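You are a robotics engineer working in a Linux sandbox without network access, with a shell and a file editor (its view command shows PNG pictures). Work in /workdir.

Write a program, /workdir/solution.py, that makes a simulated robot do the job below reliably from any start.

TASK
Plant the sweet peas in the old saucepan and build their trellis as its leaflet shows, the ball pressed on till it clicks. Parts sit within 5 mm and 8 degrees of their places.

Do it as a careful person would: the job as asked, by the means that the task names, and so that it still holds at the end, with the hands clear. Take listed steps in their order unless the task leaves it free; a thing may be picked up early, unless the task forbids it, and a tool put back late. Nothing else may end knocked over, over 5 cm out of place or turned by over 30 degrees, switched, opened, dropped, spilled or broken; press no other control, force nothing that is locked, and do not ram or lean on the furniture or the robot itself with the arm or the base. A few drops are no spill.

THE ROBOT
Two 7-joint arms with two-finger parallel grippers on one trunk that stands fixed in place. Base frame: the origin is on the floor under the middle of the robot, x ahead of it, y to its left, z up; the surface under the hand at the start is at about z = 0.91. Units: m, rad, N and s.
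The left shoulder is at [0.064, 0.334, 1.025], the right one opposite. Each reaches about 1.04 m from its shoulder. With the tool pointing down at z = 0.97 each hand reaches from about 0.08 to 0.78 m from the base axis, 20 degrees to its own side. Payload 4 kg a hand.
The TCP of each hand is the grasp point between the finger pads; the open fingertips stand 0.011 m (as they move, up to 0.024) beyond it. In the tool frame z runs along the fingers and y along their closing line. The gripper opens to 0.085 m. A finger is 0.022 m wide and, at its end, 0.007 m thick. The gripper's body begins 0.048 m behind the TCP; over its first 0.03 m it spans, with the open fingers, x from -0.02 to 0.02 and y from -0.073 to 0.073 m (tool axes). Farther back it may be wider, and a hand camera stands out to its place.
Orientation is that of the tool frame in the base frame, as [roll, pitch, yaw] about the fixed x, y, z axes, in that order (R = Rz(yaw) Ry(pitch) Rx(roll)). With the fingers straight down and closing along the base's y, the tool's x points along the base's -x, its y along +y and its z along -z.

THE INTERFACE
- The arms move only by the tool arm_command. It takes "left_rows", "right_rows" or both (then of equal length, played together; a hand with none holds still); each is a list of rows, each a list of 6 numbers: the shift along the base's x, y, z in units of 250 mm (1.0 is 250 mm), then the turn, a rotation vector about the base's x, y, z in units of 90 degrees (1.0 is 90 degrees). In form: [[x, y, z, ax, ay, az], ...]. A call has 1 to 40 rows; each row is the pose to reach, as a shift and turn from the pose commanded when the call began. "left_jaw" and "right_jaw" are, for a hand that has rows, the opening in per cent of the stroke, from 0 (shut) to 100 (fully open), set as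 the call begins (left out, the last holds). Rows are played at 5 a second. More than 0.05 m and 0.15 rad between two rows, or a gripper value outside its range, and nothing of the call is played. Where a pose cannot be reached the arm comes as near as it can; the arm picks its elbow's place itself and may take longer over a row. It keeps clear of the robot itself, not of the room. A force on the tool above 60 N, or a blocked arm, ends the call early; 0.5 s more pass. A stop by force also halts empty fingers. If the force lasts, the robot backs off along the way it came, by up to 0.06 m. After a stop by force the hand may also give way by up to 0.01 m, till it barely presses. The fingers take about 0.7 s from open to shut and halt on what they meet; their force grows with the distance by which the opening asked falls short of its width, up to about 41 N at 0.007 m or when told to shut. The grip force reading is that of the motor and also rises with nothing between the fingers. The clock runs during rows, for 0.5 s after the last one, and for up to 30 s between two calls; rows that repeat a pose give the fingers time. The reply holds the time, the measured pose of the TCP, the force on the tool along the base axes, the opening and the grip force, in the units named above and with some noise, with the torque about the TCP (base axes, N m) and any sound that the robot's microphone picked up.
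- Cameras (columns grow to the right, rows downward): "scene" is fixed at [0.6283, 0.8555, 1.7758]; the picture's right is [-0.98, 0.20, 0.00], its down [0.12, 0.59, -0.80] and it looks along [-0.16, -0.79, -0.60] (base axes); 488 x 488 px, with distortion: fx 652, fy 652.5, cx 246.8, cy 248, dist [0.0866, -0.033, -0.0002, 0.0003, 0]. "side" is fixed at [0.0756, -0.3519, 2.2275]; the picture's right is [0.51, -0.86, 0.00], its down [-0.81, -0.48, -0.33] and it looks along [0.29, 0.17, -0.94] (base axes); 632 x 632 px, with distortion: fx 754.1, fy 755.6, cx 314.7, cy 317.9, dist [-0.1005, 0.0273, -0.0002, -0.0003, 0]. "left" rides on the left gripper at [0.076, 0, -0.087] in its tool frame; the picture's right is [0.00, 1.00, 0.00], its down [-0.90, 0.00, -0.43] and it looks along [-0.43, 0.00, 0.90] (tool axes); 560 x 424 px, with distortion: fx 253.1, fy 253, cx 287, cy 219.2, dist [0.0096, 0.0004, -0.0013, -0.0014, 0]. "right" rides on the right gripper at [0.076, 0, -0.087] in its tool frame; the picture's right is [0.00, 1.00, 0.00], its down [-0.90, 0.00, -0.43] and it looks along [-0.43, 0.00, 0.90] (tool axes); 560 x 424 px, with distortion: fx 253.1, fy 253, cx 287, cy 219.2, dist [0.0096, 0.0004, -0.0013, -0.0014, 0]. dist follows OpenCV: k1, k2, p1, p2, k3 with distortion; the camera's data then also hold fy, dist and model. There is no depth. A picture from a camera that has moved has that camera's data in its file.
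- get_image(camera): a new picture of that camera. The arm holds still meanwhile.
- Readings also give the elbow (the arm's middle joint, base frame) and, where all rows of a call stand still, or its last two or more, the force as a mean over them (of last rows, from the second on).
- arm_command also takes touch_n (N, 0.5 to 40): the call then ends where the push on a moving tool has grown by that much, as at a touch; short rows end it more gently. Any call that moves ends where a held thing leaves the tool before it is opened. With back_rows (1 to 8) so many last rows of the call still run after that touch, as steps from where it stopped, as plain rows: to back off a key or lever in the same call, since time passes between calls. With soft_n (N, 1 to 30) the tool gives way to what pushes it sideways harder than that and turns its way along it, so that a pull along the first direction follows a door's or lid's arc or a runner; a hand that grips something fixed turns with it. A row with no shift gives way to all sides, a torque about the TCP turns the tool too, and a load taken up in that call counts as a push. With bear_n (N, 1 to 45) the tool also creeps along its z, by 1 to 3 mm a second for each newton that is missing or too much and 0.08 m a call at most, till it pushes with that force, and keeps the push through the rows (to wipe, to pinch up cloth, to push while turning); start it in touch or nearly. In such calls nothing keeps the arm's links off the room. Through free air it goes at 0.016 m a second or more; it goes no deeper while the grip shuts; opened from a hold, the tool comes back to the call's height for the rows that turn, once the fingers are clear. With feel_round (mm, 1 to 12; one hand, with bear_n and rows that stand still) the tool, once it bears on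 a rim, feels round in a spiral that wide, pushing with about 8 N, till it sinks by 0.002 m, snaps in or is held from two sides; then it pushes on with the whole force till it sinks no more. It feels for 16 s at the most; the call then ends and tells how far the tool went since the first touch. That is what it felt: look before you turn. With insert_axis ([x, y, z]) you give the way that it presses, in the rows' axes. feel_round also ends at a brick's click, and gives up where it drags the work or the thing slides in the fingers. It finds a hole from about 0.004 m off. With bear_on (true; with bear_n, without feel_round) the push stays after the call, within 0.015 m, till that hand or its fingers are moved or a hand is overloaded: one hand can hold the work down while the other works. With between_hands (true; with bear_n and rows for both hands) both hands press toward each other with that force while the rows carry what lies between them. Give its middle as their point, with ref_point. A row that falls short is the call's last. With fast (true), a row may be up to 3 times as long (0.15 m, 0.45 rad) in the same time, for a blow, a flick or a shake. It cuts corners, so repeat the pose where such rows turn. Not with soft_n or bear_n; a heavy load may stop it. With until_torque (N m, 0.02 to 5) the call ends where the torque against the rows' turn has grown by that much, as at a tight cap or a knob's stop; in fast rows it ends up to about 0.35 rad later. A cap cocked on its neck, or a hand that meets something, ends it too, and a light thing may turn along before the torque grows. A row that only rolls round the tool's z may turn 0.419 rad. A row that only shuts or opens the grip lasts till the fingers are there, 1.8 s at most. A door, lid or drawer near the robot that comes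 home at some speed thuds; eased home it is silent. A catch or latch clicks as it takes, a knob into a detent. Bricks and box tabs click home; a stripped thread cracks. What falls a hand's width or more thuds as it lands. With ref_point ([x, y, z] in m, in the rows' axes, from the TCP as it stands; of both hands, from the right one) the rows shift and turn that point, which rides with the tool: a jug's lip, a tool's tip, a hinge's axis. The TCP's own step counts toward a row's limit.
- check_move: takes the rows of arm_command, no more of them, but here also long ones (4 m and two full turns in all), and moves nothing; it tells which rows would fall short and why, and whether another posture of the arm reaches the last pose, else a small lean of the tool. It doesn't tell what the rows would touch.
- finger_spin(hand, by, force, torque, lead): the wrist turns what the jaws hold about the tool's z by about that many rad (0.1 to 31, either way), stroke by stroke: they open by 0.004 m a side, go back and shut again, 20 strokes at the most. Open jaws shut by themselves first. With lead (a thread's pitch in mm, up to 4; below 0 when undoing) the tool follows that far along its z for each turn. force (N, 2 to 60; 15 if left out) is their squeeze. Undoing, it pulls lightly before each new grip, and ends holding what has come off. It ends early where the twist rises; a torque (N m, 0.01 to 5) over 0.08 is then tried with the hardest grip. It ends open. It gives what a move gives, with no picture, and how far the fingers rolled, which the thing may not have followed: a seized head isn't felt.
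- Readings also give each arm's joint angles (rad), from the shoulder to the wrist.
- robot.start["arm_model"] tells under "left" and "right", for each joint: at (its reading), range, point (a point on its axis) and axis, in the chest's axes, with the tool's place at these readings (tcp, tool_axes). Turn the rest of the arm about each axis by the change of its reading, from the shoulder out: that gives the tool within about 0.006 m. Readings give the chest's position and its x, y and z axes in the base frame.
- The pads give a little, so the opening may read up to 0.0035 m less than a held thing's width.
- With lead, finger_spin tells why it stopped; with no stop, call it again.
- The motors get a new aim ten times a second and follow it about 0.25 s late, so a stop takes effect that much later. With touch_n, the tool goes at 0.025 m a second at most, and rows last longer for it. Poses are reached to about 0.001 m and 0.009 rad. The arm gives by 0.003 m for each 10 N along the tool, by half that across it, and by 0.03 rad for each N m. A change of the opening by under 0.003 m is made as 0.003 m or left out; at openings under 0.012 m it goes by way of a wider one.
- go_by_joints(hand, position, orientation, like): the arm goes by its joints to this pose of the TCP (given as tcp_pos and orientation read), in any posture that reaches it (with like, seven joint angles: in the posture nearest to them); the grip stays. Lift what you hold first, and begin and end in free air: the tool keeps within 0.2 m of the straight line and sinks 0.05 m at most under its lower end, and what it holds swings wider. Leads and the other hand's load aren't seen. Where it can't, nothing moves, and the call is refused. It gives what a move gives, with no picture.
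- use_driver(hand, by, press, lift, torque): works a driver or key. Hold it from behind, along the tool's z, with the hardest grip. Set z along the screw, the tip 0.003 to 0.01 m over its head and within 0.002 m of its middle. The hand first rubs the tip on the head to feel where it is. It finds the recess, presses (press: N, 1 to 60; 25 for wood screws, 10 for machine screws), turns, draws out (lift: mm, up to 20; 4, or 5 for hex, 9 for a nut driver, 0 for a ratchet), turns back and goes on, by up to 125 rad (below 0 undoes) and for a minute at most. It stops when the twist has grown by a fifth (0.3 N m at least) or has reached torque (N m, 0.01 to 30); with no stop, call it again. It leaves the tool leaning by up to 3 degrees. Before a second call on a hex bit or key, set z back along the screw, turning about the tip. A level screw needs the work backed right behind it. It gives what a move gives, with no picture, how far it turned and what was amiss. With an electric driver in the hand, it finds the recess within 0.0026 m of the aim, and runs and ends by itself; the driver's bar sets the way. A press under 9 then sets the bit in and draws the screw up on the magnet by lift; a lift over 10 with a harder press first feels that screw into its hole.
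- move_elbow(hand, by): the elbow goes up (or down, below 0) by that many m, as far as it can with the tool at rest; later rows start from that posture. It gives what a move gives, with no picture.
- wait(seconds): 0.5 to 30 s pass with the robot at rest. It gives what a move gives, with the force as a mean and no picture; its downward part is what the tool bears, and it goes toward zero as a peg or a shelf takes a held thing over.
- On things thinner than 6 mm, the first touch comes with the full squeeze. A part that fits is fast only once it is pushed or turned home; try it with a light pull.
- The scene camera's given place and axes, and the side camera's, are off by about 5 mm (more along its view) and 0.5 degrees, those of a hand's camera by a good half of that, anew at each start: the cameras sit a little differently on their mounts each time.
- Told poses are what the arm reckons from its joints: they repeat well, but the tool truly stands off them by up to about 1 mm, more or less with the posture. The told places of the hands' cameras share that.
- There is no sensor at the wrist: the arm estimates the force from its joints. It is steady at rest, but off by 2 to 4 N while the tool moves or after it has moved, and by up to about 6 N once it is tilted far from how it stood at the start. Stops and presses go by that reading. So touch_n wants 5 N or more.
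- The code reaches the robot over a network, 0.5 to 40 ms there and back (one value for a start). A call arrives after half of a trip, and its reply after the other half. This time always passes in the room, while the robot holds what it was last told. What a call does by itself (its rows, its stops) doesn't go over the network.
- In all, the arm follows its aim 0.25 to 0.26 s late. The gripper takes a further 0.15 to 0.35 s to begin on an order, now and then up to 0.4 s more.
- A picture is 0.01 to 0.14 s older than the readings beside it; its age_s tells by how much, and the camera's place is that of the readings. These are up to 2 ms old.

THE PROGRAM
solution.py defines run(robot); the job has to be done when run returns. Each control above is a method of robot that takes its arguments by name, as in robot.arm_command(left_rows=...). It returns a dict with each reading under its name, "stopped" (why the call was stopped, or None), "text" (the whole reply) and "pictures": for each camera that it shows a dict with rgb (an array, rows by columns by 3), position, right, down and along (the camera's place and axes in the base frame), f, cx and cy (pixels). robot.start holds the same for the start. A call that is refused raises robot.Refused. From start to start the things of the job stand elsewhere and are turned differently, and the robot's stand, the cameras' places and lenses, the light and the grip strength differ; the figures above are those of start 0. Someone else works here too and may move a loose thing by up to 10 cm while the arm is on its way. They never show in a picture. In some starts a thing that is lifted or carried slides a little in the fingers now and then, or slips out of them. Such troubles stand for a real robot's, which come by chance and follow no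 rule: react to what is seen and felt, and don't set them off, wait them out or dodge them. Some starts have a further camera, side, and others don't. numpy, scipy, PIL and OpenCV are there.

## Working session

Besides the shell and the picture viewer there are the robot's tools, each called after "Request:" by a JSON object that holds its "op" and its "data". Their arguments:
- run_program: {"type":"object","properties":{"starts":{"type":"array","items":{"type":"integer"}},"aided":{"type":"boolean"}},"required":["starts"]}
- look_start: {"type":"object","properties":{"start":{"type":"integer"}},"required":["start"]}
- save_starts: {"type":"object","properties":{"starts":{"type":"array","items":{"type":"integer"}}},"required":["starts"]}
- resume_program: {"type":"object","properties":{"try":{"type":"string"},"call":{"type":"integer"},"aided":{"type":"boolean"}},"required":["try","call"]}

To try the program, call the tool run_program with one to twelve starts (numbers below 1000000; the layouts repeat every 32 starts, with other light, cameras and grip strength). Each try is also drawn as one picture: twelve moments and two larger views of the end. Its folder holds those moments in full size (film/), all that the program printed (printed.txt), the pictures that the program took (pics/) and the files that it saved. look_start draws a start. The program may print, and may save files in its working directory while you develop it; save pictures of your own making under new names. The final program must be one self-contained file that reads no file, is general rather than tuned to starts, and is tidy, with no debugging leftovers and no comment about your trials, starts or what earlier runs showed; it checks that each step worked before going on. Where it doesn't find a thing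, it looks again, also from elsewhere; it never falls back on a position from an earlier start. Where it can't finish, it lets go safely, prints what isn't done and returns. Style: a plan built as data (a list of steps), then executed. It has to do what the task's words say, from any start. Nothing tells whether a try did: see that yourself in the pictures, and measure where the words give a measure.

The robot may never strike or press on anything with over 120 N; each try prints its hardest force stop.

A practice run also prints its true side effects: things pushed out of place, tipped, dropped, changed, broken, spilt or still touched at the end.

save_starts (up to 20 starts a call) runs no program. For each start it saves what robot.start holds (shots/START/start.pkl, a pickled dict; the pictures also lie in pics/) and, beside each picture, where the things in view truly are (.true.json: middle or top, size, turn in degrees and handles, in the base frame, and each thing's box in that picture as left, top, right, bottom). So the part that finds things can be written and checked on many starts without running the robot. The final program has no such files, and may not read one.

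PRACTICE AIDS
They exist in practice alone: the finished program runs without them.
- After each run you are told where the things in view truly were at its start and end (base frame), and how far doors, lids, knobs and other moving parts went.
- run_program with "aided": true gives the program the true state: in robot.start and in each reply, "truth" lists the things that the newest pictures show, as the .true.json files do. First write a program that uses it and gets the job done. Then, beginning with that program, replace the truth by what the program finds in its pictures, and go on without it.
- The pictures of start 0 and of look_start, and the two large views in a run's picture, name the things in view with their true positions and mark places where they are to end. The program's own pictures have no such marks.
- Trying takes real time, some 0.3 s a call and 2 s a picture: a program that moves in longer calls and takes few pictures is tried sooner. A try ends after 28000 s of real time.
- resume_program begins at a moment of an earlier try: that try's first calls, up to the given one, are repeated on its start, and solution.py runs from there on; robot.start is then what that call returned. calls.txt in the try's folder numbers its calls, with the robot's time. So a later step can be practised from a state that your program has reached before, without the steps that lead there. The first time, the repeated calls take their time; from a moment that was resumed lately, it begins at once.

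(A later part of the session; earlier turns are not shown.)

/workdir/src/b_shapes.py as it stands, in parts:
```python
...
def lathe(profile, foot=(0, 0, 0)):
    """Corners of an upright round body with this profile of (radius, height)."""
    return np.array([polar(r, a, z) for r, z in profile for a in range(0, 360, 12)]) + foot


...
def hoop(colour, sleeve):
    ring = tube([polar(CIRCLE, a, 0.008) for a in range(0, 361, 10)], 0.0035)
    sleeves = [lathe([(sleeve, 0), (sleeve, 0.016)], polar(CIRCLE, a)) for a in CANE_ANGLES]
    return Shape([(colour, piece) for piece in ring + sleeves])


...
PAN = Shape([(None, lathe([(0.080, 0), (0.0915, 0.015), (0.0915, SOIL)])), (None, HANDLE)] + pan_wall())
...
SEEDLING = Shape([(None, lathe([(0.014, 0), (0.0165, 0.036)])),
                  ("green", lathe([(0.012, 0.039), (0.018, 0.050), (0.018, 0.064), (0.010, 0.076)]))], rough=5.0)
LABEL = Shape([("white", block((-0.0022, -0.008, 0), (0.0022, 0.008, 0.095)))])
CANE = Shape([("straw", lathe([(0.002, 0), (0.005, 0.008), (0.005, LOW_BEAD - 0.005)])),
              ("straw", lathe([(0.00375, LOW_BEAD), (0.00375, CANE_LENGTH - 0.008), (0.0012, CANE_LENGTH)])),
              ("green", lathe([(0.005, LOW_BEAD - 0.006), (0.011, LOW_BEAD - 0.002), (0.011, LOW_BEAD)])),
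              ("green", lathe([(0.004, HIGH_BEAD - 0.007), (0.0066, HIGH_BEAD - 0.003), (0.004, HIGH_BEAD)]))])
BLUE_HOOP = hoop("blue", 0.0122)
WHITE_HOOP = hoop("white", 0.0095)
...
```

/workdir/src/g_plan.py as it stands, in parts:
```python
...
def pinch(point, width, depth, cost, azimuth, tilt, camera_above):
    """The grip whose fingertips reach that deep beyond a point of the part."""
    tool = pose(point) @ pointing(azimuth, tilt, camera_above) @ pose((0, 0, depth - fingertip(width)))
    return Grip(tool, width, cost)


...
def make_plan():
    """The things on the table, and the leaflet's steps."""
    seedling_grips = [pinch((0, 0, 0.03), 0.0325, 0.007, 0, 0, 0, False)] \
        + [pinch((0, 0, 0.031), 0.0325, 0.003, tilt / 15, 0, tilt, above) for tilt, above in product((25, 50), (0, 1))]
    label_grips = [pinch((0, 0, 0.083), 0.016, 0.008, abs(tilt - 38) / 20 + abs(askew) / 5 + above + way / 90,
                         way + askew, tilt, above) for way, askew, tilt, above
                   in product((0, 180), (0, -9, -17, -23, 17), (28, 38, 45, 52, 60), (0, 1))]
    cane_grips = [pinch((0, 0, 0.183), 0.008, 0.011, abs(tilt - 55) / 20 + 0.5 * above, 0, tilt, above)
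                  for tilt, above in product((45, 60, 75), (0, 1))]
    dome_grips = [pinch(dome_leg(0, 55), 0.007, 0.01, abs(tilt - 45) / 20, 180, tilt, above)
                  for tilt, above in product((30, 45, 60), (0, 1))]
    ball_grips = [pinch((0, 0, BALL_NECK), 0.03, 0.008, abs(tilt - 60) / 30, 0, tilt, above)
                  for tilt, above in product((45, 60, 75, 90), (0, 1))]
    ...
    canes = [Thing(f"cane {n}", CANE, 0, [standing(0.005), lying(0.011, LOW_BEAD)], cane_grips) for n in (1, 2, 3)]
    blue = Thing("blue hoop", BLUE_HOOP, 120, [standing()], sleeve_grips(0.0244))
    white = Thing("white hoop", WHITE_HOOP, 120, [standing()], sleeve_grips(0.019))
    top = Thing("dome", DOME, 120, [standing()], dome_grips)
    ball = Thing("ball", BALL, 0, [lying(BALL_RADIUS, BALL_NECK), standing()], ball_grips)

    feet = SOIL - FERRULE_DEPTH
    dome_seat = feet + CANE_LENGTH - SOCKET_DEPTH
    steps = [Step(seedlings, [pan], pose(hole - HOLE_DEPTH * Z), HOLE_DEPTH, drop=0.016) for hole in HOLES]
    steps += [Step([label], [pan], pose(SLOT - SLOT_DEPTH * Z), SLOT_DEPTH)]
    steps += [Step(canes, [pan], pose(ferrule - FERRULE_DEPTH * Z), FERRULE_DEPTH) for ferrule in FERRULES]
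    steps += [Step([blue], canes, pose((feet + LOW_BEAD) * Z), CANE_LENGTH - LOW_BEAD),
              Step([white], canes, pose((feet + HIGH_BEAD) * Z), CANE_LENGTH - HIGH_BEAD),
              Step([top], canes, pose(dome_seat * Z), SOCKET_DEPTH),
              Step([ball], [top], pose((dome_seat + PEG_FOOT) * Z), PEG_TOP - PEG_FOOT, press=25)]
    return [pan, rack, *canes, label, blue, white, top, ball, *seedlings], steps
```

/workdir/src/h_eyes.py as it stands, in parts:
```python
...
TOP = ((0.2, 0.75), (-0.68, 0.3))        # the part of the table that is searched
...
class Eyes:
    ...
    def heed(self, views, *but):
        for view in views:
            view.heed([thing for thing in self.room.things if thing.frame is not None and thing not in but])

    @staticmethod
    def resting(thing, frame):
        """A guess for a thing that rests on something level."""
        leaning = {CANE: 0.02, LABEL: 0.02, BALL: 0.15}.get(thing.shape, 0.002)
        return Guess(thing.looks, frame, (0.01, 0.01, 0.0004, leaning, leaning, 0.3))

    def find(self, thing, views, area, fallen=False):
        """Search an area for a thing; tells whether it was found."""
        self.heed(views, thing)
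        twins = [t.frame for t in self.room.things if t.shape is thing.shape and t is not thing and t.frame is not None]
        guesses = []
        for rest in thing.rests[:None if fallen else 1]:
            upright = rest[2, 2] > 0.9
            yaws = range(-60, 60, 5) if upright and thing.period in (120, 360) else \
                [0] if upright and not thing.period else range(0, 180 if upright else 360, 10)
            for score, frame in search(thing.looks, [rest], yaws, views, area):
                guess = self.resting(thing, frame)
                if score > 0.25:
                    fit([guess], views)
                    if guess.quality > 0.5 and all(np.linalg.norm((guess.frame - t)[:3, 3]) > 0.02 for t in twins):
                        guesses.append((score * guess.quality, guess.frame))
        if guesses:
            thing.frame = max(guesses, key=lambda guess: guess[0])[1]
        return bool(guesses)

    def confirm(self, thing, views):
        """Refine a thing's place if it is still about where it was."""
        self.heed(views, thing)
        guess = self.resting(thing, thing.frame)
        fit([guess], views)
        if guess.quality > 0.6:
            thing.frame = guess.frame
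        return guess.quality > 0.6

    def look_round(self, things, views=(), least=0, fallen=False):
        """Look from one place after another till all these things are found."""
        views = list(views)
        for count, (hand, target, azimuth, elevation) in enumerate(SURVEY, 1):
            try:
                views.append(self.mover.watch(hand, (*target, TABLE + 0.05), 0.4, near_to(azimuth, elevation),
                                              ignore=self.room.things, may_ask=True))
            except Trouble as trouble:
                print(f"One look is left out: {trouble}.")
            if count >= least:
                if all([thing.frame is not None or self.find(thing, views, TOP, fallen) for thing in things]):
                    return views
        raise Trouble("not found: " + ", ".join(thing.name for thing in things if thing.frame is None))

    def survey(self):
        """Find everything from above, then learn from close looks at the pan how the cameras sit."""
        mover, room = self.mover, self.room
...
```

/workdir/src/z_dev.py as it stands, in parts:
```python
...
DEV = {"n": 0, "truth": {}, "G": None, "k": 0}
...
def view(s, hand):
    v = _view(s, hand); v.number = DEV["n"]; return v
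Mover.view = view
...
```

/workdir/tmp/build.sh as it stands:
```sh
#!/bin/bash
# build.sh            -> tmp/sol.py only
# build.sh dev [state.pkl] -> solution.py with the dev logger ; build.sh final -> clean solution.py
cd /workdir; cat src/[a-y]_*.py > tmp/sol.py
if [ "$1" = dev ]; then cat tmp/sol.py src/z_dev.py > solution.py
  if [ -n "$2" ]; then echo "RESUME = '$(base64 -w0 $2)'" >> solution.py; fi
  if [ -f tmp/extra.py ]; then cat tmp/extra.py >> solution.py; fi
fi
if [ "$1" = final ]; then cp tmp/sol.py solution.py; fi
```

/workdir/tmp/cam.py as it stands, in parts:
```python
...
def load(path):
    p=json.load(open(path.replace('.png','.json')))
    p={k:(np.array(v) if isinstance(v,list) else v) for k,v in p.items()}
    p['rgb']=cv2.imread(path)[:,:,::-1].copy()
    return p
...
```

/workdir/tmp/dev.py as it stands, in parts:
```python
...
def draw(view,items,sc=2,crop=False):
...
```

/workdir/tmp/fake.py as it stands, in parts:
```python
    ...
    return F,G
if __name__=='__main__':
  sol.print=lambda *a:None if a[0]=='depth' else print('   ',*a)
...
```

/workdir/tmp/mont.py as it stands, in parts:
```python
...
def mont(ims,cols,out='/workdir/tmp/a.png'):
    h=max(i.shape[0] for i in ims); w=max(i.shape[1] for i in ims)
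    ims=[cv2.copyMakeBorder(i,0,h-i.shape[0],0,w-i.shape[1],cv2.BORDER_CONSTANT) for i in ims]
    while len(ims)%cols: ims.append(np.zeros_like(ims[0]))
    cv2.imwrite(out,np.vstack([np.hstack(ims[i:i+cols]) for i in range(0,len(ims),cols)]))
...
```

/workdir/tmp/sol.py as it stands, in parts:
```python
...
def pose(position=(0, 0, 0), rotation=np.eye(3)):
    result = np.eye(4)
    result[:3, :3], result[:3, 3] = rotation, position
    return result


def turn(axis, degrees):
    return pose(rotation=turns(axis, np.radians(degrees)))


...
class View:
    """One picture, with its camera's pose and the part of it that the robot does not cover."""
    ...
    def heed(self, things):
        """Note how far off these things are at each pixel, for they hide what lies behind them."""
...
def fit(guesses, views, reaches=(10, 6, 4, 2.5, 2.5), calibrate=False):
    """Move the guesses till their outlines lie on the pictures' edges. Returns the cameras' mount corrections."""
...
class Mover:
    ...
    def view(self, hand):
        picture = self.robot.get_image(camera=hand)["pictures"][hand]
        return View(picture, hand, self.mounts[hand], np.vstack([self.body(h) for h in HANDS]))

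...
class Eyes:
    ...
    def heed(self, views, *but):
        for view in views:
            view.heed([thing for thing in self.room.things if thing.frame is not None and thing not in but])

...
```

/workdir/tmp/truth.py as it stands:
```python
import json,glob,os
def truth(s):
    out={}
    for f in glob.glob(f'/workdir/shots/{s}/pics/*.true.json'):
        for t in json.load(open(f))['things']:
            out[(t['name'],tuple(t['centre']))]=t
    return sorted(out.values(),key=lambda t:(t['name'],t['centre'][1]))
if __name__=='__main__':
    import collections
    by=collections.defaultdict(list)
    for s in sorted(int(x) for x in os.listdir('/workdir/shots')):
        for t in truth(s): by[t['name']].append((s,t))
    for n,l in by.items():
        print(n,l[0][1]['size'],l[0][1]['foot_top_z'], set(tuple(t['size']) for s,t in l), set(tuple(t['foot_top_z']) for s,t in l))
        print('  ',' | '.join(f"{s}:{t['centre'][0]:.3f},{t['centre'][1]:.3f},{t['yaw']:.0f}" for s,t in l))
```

```bash
cd /workdir/tmp; cat > show.py <<'E'
"""show.py RUN TAGGLOB... : overlays of saved fits"""
import glob,pickle,sys
from dev import *
import sol
from types import SimpleNamespace as NS
def pic_file(run,n,h): return glob.glob(f'{run}/pics/{n:03d}_{h}.png')
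def load_fit(f,run=None):
    d=pickle.load(open(f,'rb')); run=run or f.rsplit('/',1)[0]; V=[]
    if not glob.glob(run+'/pics'): run=run.rsplit('/',1)[0]
    for n,h,frame,free in d['views']:
        v=View(cam.load(pic_file(run,n,h)[0]),h,np.eye(4),np.array([[0,0,-5,0.01,0]])); v.frame=frame; v.free=np.unpackbits(free).reshape(v.free.shape).astype(np.float32); v.number=n; V.append(v)
    d['views']=V; d['shapes']=[getattr(sol,b[0]) for b in d['before']]
    d['known']=[NS(name=n,shape=getattr(sol,s),frame=fr) for n,s,fr in d['things'] if fr is not None and not any(np.allclose(fr,b[1]) for b in d['before'])]
    for v in V: v.heed(d['known'])
    return d
def fitpic(v,items,size=620):
    im=draw(v,items,3,True); k=size/max(im.shape[:2]); im=cv2.resize(im,None,fx=k,fy=k,interpolation=cv2.INTER_AREA if k<1 else cv2.INTER_CUBIC)
    if v.frame[2,1]<0: im=cv2.rotate(im,cv2.ROTATE_180)
    cv2.putText(im,f'{v.number}{v.hand[0]}',(5,18),0,0.6,(0,255,255),2); return im
if __name__=='__main__':
    run=glob.glob(f'/workdir/runs/{sys.argv[1]}*')[0]; ims=[]
    for t in sys.argv[2:]:
        for f in sorted(glob.glob(f'{run}/**/fit_{t}*.pkl',recursive=True)):
            d=load_fit(f); ims+=[fitpic(v,list(zip(d['shapes'],d['after'])),460) for v in d['views']]
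    mont.mont(ims,4 if len(ims)>3 else len(ims))
E
ls ../runs/005_start0; python show.py 005 028 032
```

```text
calls.txt
film
film.png
fit_028_survey_0.pkl
fit_032_confirm_1.pkl
pics
printed.txt
solution.py
state_28.pklTraceback (most recent call last):
  File "/workdir/tmp/show.py", line 24, in <module>
    d=load_fit(f); ims+=[fitpic(v,list(zip(d['shapes'],d['after'])),460) for v in d['views']]
  File "/workdir/tmp/show.py", line 11, in load_fit
    v=View(cam.load(pic_file(run,n,h)[0]),h,np.eye(4),np.array([[0,0,-5,0.01,0]])); v.frame=frame; v.free=np.unpackbits(free).reshape(v.free.shape).astype(np.float32); v.number=n; V.append(v)
                    ~~~~~~~~~~~~~~~~~^^^
IndexError: list index out of range
```

View /workdir/tmp/a.png

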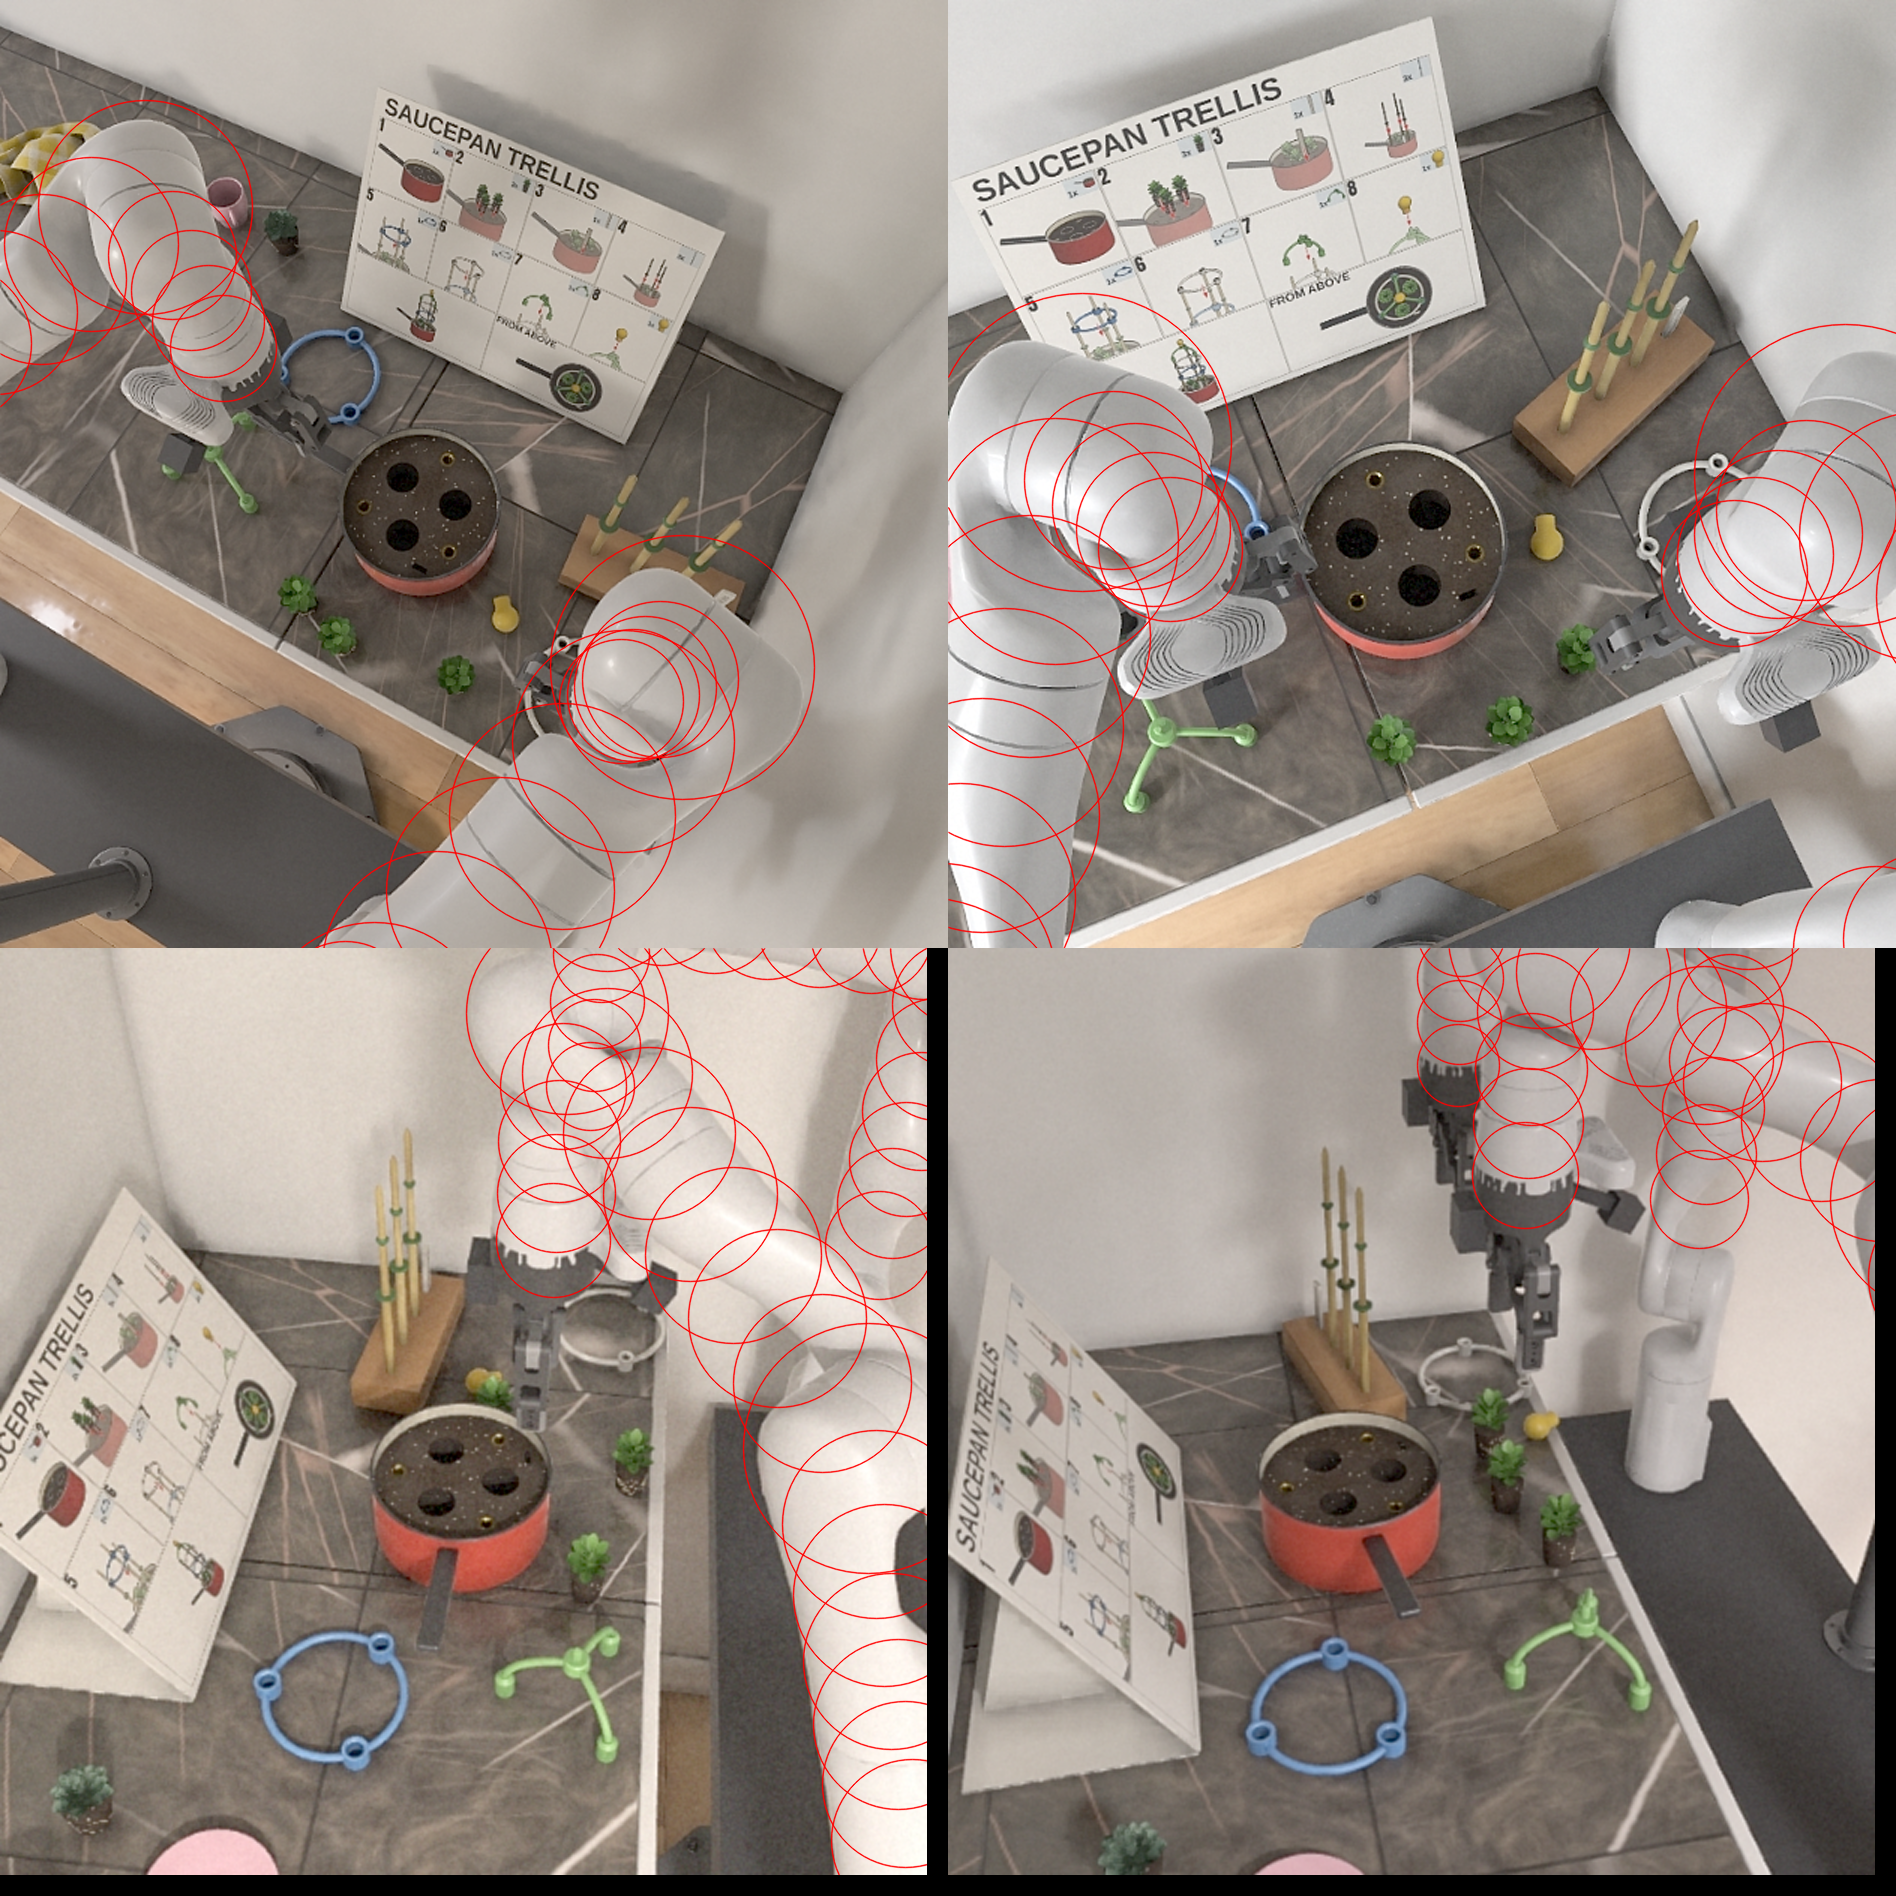

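```bash
cd /workdir/tmp; ls ../runs/005_start0/pics | grep png | tr '\n' ' '; head -12 ../runs/005_start0/calls.txt; python - <<'E'
import pickle
d=pickle.load(open('../runs/005_start0/fit_028_survey_0.pkl','rb')); print([v[:2] for v in d['views']])
E
```

```text
000_left.png 000_right.png 000_scene.png 000_side.png 001_left.png 002_right.png 007_left.png 009_right.png 012_left.png 014_left.png 017_left.png 021_left.png 025_right.png 027_right.png 032_right.png 036_right.png 041_right.png 1 0.1 s get_image
2 0.2 s get_image
3 1.6 s arm_command
4 3.1 s arm_command
5 5.7 s go_by_joints
6 5.7 s get_image
7 9.1 s go_by_joints
8 9.2 s get_image
9 20.3 s go_by_joints
10 20.3 s get_image
11 24.1 s go_by_joints
12 24.1 s get_image
[(1, 'left'), (2, 'right'), (6, 'left'), (8, 'right'), (10, 'left'), (12, 'left'), (14, 'left'), (17, 'left'), (20, 'right'), (22, 'right'), (25, 'right'), (28, 'right')]
```

```bash
cd /workdir; python - <<'E'
s=open('src/z_dev.py').read()
s=s.replace('''v.number = DEV["n"]; return v''','''DEV["pic"] = DEV.get("pic", 0) + 1; v.number = DEV["pic"]; return v''')
open('src/z_dev.py','w').write(s)
s=open('tmp/show.py').read()
s=s.replace("""def pic_file(run,n,h): return glob.glob(f'{run}/pics/{n:03d}_{h}.png')""","""def pic_file(run,n,h):
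    l=[f for f in sorted(glob.glob(f'{run}/pics/*.png')) if '/000_' not in f]
    if '005_' in run: n=[1,2,6,8,10,12,14,17,20,22,25,28,32].index(n)+1
    assert h in l[n-1],(n,h,l[n-1])
    return [l[n-1]]""")
open('tmp/show.py','w').write(s)
E
cd tmp; rm a.png; python show.py 005 028 032
```

```text
(no output)
```

View /workdir/tmp/a.png

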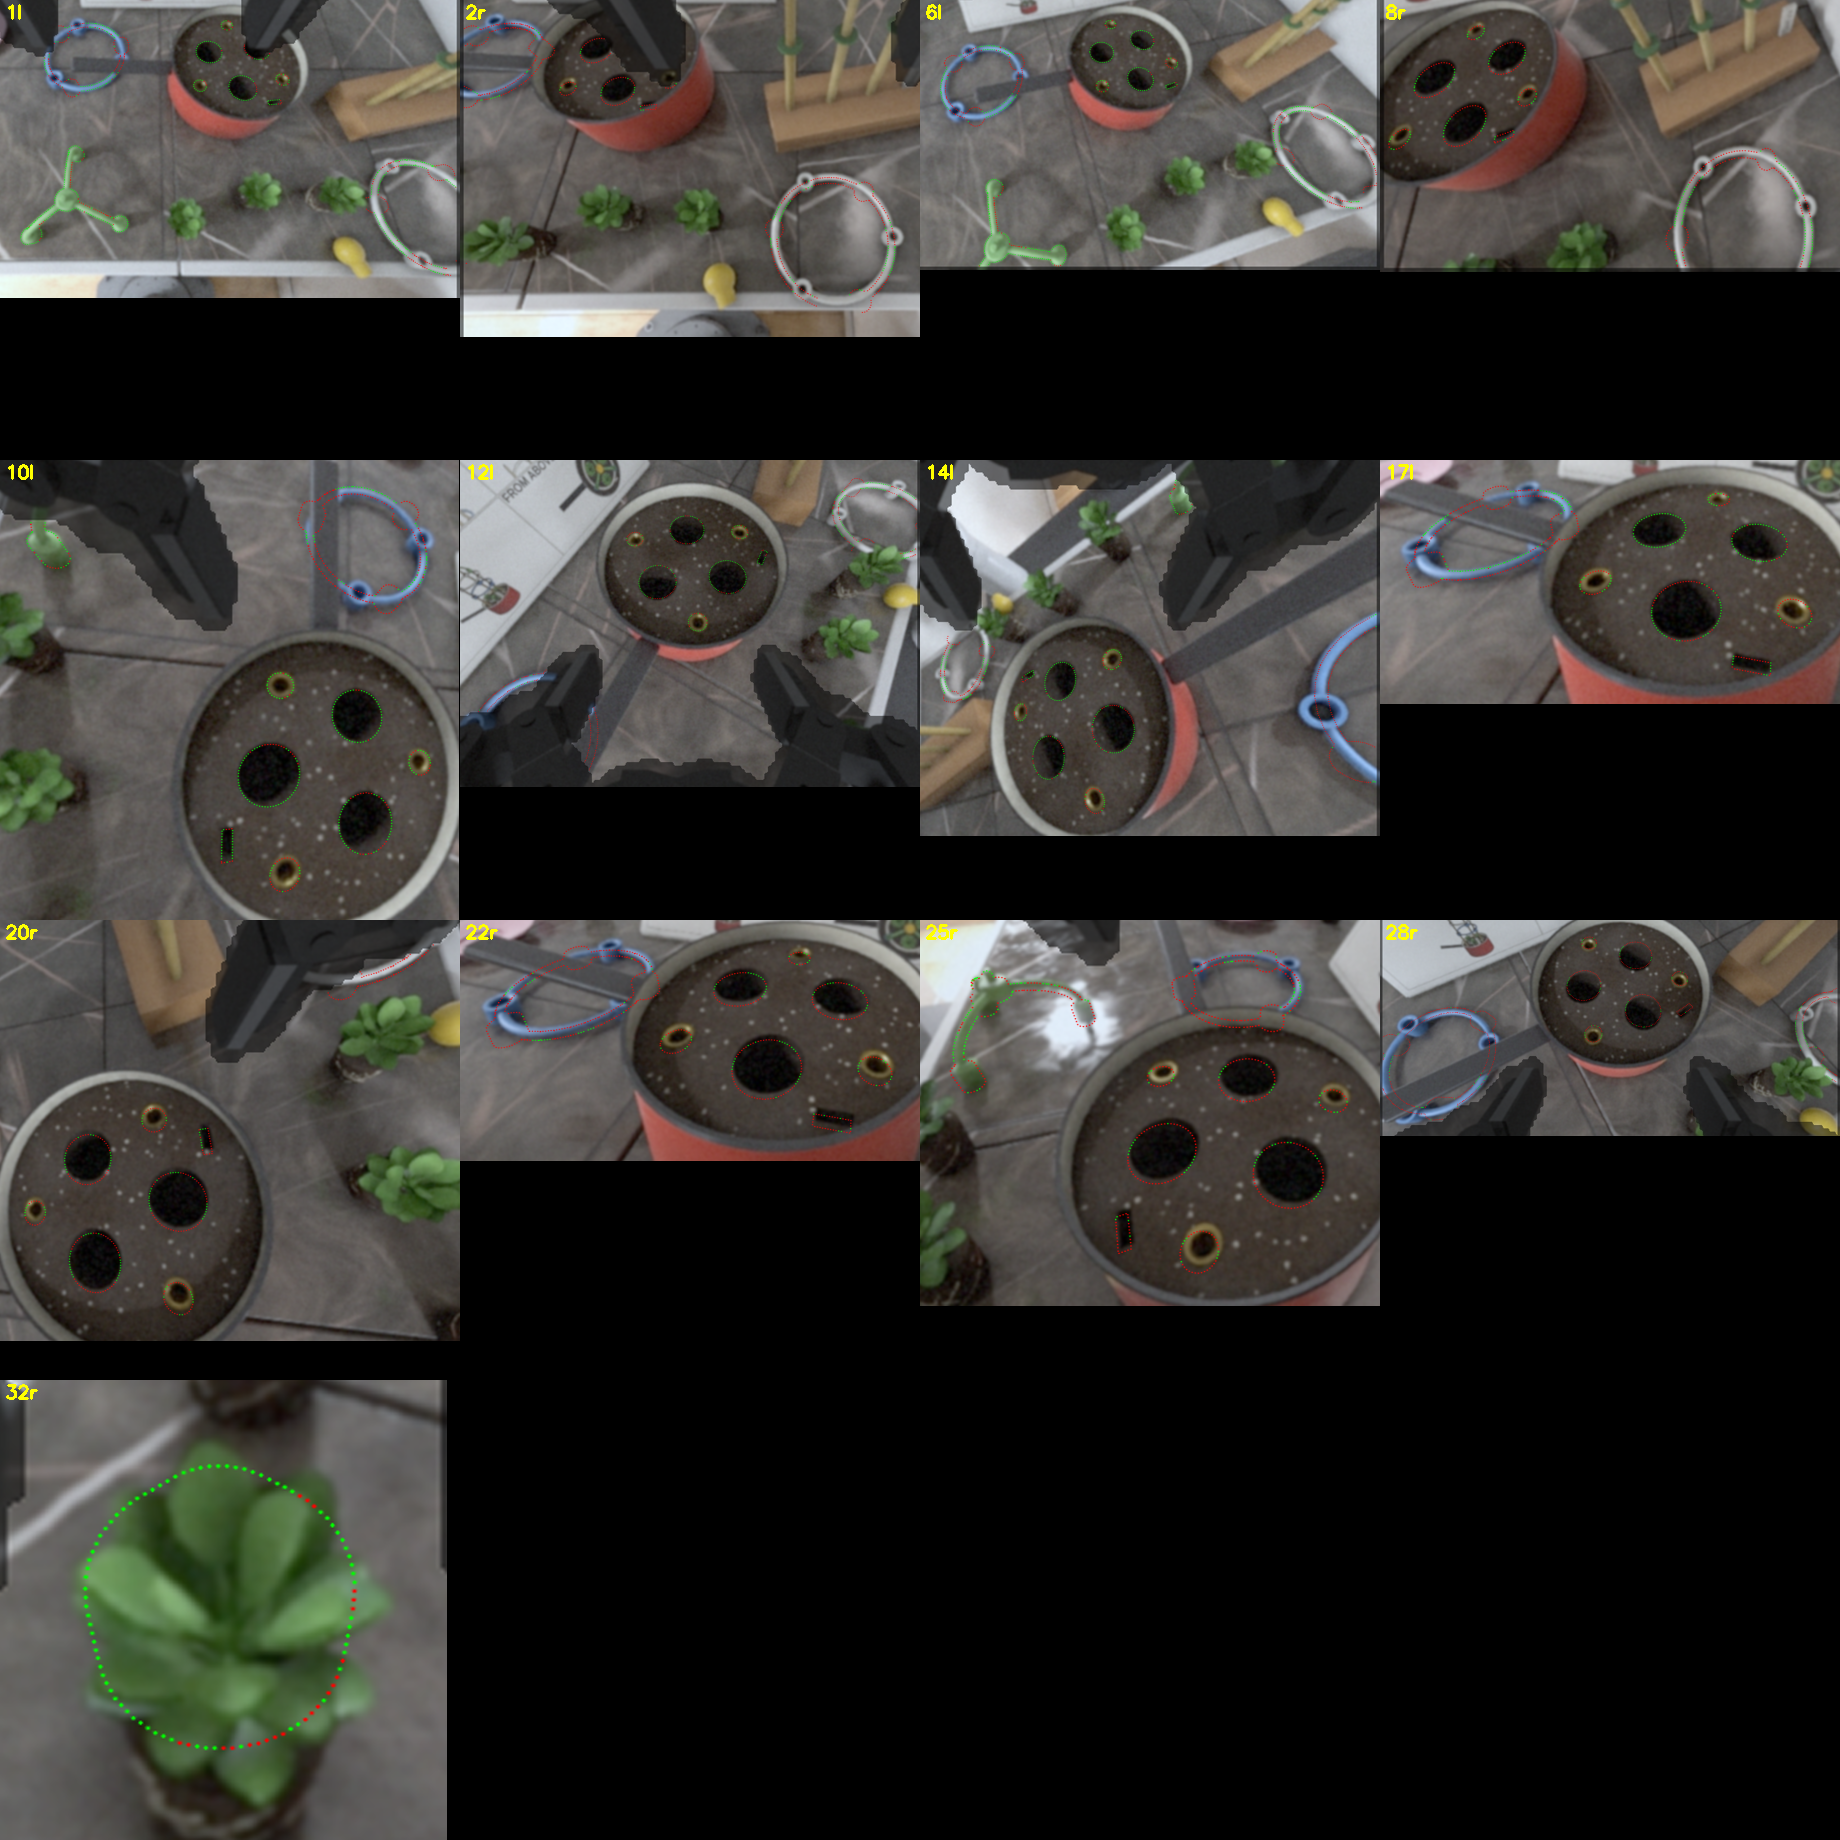

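```bash
cd /workdir; python - <<'E'
s=open('src/h_eyes.py').read()
s=s.replace('''            view.heed([thing for thing in self.room.things if thing.frame is not None and thing not in but])
''','''            view.heed([thing for thing in self.room.things
                       if thing.frame is not None and (thing not in but or thing.shape is PAN)])
''')
s=s.replace('''        if guesses:
            thing.frame = max(guesses, key=lambda guess: guess[0])[1]
        return bool(guesses)
''','''        if guesses:
            thing.frame = max(guesses, key=lambda guess: guess[0])[1]
            if thing.shape in (BLUE_HOOP, WHITE_HOOP):
                self.find_sleeves(thing, views)
        return bool(guesses)

    def find_sleeves(self, hoop, views):
        guesses = [self.resting(hoop, hoop.frame @ turn(Z, a)) for a in range(0, 120, 8)]
        for guess in guesses:
            fit([guess], views, reaches=(4, 2.5))
        hoop.frame = max(guesses, key=lambda guess: sum(guess.match) / (sum(guess.count) + 1)).frame

    def find_racked(self, thing, views):
        """Find a cane or the label in the rack; tells whether it is there."""
        rack = self.room.things[1]
        if rack.frame is None or thing.shape not in (CANE, LABEL):
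            return False
        self.heed(views, thing)
        taken = [t.frame[:3, 3] for t in self.room.things if t.shape in (CANE, LABEL) and t is not thing and t.frame is not None]
        facing = rack.frame @ turn(Z, 180 * (rack.frame[0, 0] < 0))
        guesses = [self.resting(thing, facing @ pose((0, y, 0.005))) for y in (0.075, 0.025, -0.025, -0.075)]
        guesses = [g for g in guesses if all(np.linalg.norm(g.frame[:3, 3] - point) > 0.02 for point in taken)]
        for guess in guesses:
            fit([guess], views)
        best = max(guesses, key=lambda guess: guess.quality, default=None)
        if best and best.quality > 0.5:
            thing.frame = best.frame
        return thing.frame is not None
''')
s=s.replace('''                if all([thing.frame is not None or self.find(thing, views, TOP, fallen) for thing in things]):
''','''                if all([thing.frame is not None or self.find_racked(thing, views)
                        or (fallen or thing.shape is not LABEL) and self.find(thing, views, TOP, fallen) for thing in things]):
''')
open('src/h_eyes.py','w').write(s)
s=open('src/g_plan.py').read()
old=s[s.index("    seedling_grips ="):s.index("    label_grips =")]
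new='''    seedling_grips = [pinch((0, 0, 0.05), 0.038, 0.012, 0, 0, 0, False)] \\
        + [pinch((0, 0, 0.052), 0.038, 0.007, tilt / 15, 0, tilt, above) for tilt, above in product((25, 50), (0, 1))]
'''
s=s.replace(old,new).replace("drop=0.016","drop=0.003")
open('src/g_plan.py','w').write(s)
s=open('src/b_shapes.py').read()
s=s.replace("lathe([(0.012, 0.039), (0.018, 0.050), (0.018, 0.064), (0.010, 0.076)])","lathe([(0.014, 0.037), (0.019, 0.045), (0.018, 0.064), (0.010, 0.076)])")
open('src/b_shapes.py','w').write(s)
E
bash tmp/build.sh dev
```

```text
(no output)
```

Request:
{"op": "run_program", "data": {"starts": [0], "aided": true}}

```text
start 0: the program ran to its end; ended at 170 s after 108 calls; force stops 0; side effects: none; picture: runs/006_start0/film.png
truly, at the start (base frame, m): old red saucepan middle [0.496, -0.034, 0.962], turned -85.0 degrees; white trellis hoop middle [0.315, -0.343, 0.918], turned 177.0 degrees; sweet pea seedling middle [0.304, -0.021, 0.951], turned -93.0 degrees; blue trellis hoop middle [0.561, 0.131, 0.918], turned -73.0 degrees; sweet pea seedling middle [0.334, -0.111, 0.951], turned -55.0 degrees; beaded cane middle [0.477, -0.391, 1.06], turned -77.0 degrees; sweet pea label middle [0.487, -0.44, 0.962], turned -78.0 degrees; sweet pea seedling middle [0.33, -0.203, 0.951], turned -175.0 degrees; beaded cane middle [0.466, -0.342, 1.06], turned -77.0 degrees; beaded cane middle [0.455, -0.293, 1.06], turned -77.0 degrees; green trellis dome middle [0.34, 0.119, 0.948], turned -83.0 degrees; yellow ball finial middle [0.265, -0.224, 0.925], turned -154.0 degrees; cane rack middle [0.471, -0.366, 0.93], turned -78.0 degrees
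truly, at the end (base frame, m): old red saucepan middle [0.496, -0.034, 0.962], turned -85.0 degrees; white trellis hoop middle [0.315, -0.343, 0.918], turned 177.0 degrees; sweet pea seedling middle [0.462, -0.104, 0.991], turned -124.0 degrees; blue trellis hoop middle [0.561, 0.131, 0.918], turned -73.0 degrees; sweet pea seedling middle [0.518, -0.063, 0.991], turned -73.0 degrees; beaded cane middle [0.477, -0.391, 1.06], turned -77.0 degrees; sweet pea label middle [0.487, -0.44, 0.962], turned -78.0 degrees; sweet pea seedling middle [0.526, -0.132, 0.991], turned -171.0 degrees; beaded cane middle [0.466, -0.342, 1.06], turned -77.0 degrees; beaded cane middle [0.455, -0.293, 1.06], turned -77.0 degrees; green trellis dome middle [0.34, 0.119, 0.948], turned -83.0 degrees; yellow ball finial middle [0.265, -0.224, 0.925], turned -154.0 degrees; cane rack middle [0.471, -0.366, 0.93], turned -78.0 degrees; trellis leaflet middle [0.766, -0.06, 1.043], turned -90.0 degrees; small pink saucer middle [0.602, 0.33, 0.919], turned -90.0 degrees
1.0133] F[-0.8 -0.5  0.6] w0.0480 g0  
  fit 082_check_49: SEEDLING [1.5 -1.3 -0.6|0.3 0.2 -0.1] 46/48,90/97
check seedling 2 0.9502625465393066 [ 0.0017 -0.0017  0.0066  0.0048 -0.004  -0.019 ]
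   seedling 2: err[-0.2 -1.1 6.0] true z[0.95, 1.032] tilt 0 yaw -171.0 (mine -85.8)
== seedling 2 done at call 82 t 138 cpu 19
choose seedling 1 right tilt 0 az 0 above 0 at [ 0.3034 -0.0203  0.9105]
  #83 t140 r arm {'right_jaw': 68.23529411764706} p[ 0.5243 -0.133   1.0734] F[ 0.2  0.1 -0.8] w0.0579 g0  
  fit 086_confirm_50: SEEDLING [0.1 1.9 0.0|-0.0 0.0 -8.7] 84/95
  #88 t149 r arm {'touch_n': 8} p[ 0.3043 -0.0185  0.9704] F[-1.2 -0.6 -0.1] w0.0579 g0  
  #89 t151 r arm {'right_jaw': 35.29411764705882} p[ 0.3042 -0.0185  0.9709] F[-1.7 -0.7  0.2] w0.0384 g40  
  #93 t156 l arm {'left_jaw': 99.99999999999999} p[0.3518 0.1203 1.13  ] F[-0.5 -1.5 -0.5] w0.0851 g0  
  fit 096_measure_51: SEEDLING [0.5 2.0 -3.1|0.3 0.0 -0.0] 3/10,44/87; SMALL_MARKS [0.6 -1.0 -0.1|-0.0 0.0 -0.5] 13/18,80/119
  fit 099_measure_52: SEEDLING [0.8 1.2 0.2|1.2 -0.1 -0.1] 5/13,50/90; SMALL_MARKS [-0.1 0.3 0.1|-0.0 0.0 -0.0] 16/18,65/135
  #101 t164 r arm {'touch_n': 6} p[ 0.4604 -0.104   1.0434] F[-0.4  1.5 -1. ] w0.0384 g40  
  #102 t166 r arm {'touch_n': 6} p[ 0.461  -0.1024  1.0172] F[1.7 4.4 2.1] w0.0384 g39  
depth 0.03205345598378129 None
  #105 t168 r arm {'right_jaw': 56.94117647058823} p[ 0.4611 -0.1024  1.017 ] F[0.5 0.4 1.2] w0.0483 g0  
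  fit 108_check_53: SEEDLING [-0.2 -2.4 5.0|1.3 0.5 0.1] 42/51,84/94
check seedling 1 0.8888870401585356 [ 0.0006 -0.0003  0.0059  0.0246  0.0172 -1.0443]
   seedling 1: err[0.6 0.1 4.9] true z[0.95, 1.032] tilt 0 yaw -124.0 (mine -145.1)
== seedling 1 done at call 108 t 170 cpu 22
Traceback (most recent call last):
  File "solution.py", line 1473, in run
    try: _run(Spy(robot))
         ~~~~^^^^^^^^^^^^
  File "solution.py", line 1371, in run
    Gardener(robot).work()
    ~~~~~~~~~~~~~~~~~~~~^^
  File "solution.py", line 1477, in work
    for step in s.steps[:7]: s.put(step, *s.take(step))
                                          ~~~~~~^^^^^^
  File "solution.py", line 1255, in take
    part, hand, grip, tools, route = self.choose(step, parts)
                                     ~~~~~~~~~~~^^^^^^^^^^^^^
  File "solution.py", line 1445, in new
    out = old(s, *a, **k); after(s, a, out); return out
  File "solution.py", line 1247, in choose
    raise Trouble(f"no grip fits the {parts[0].name}")
<run_path>.Trouble: no grip fits the label
```

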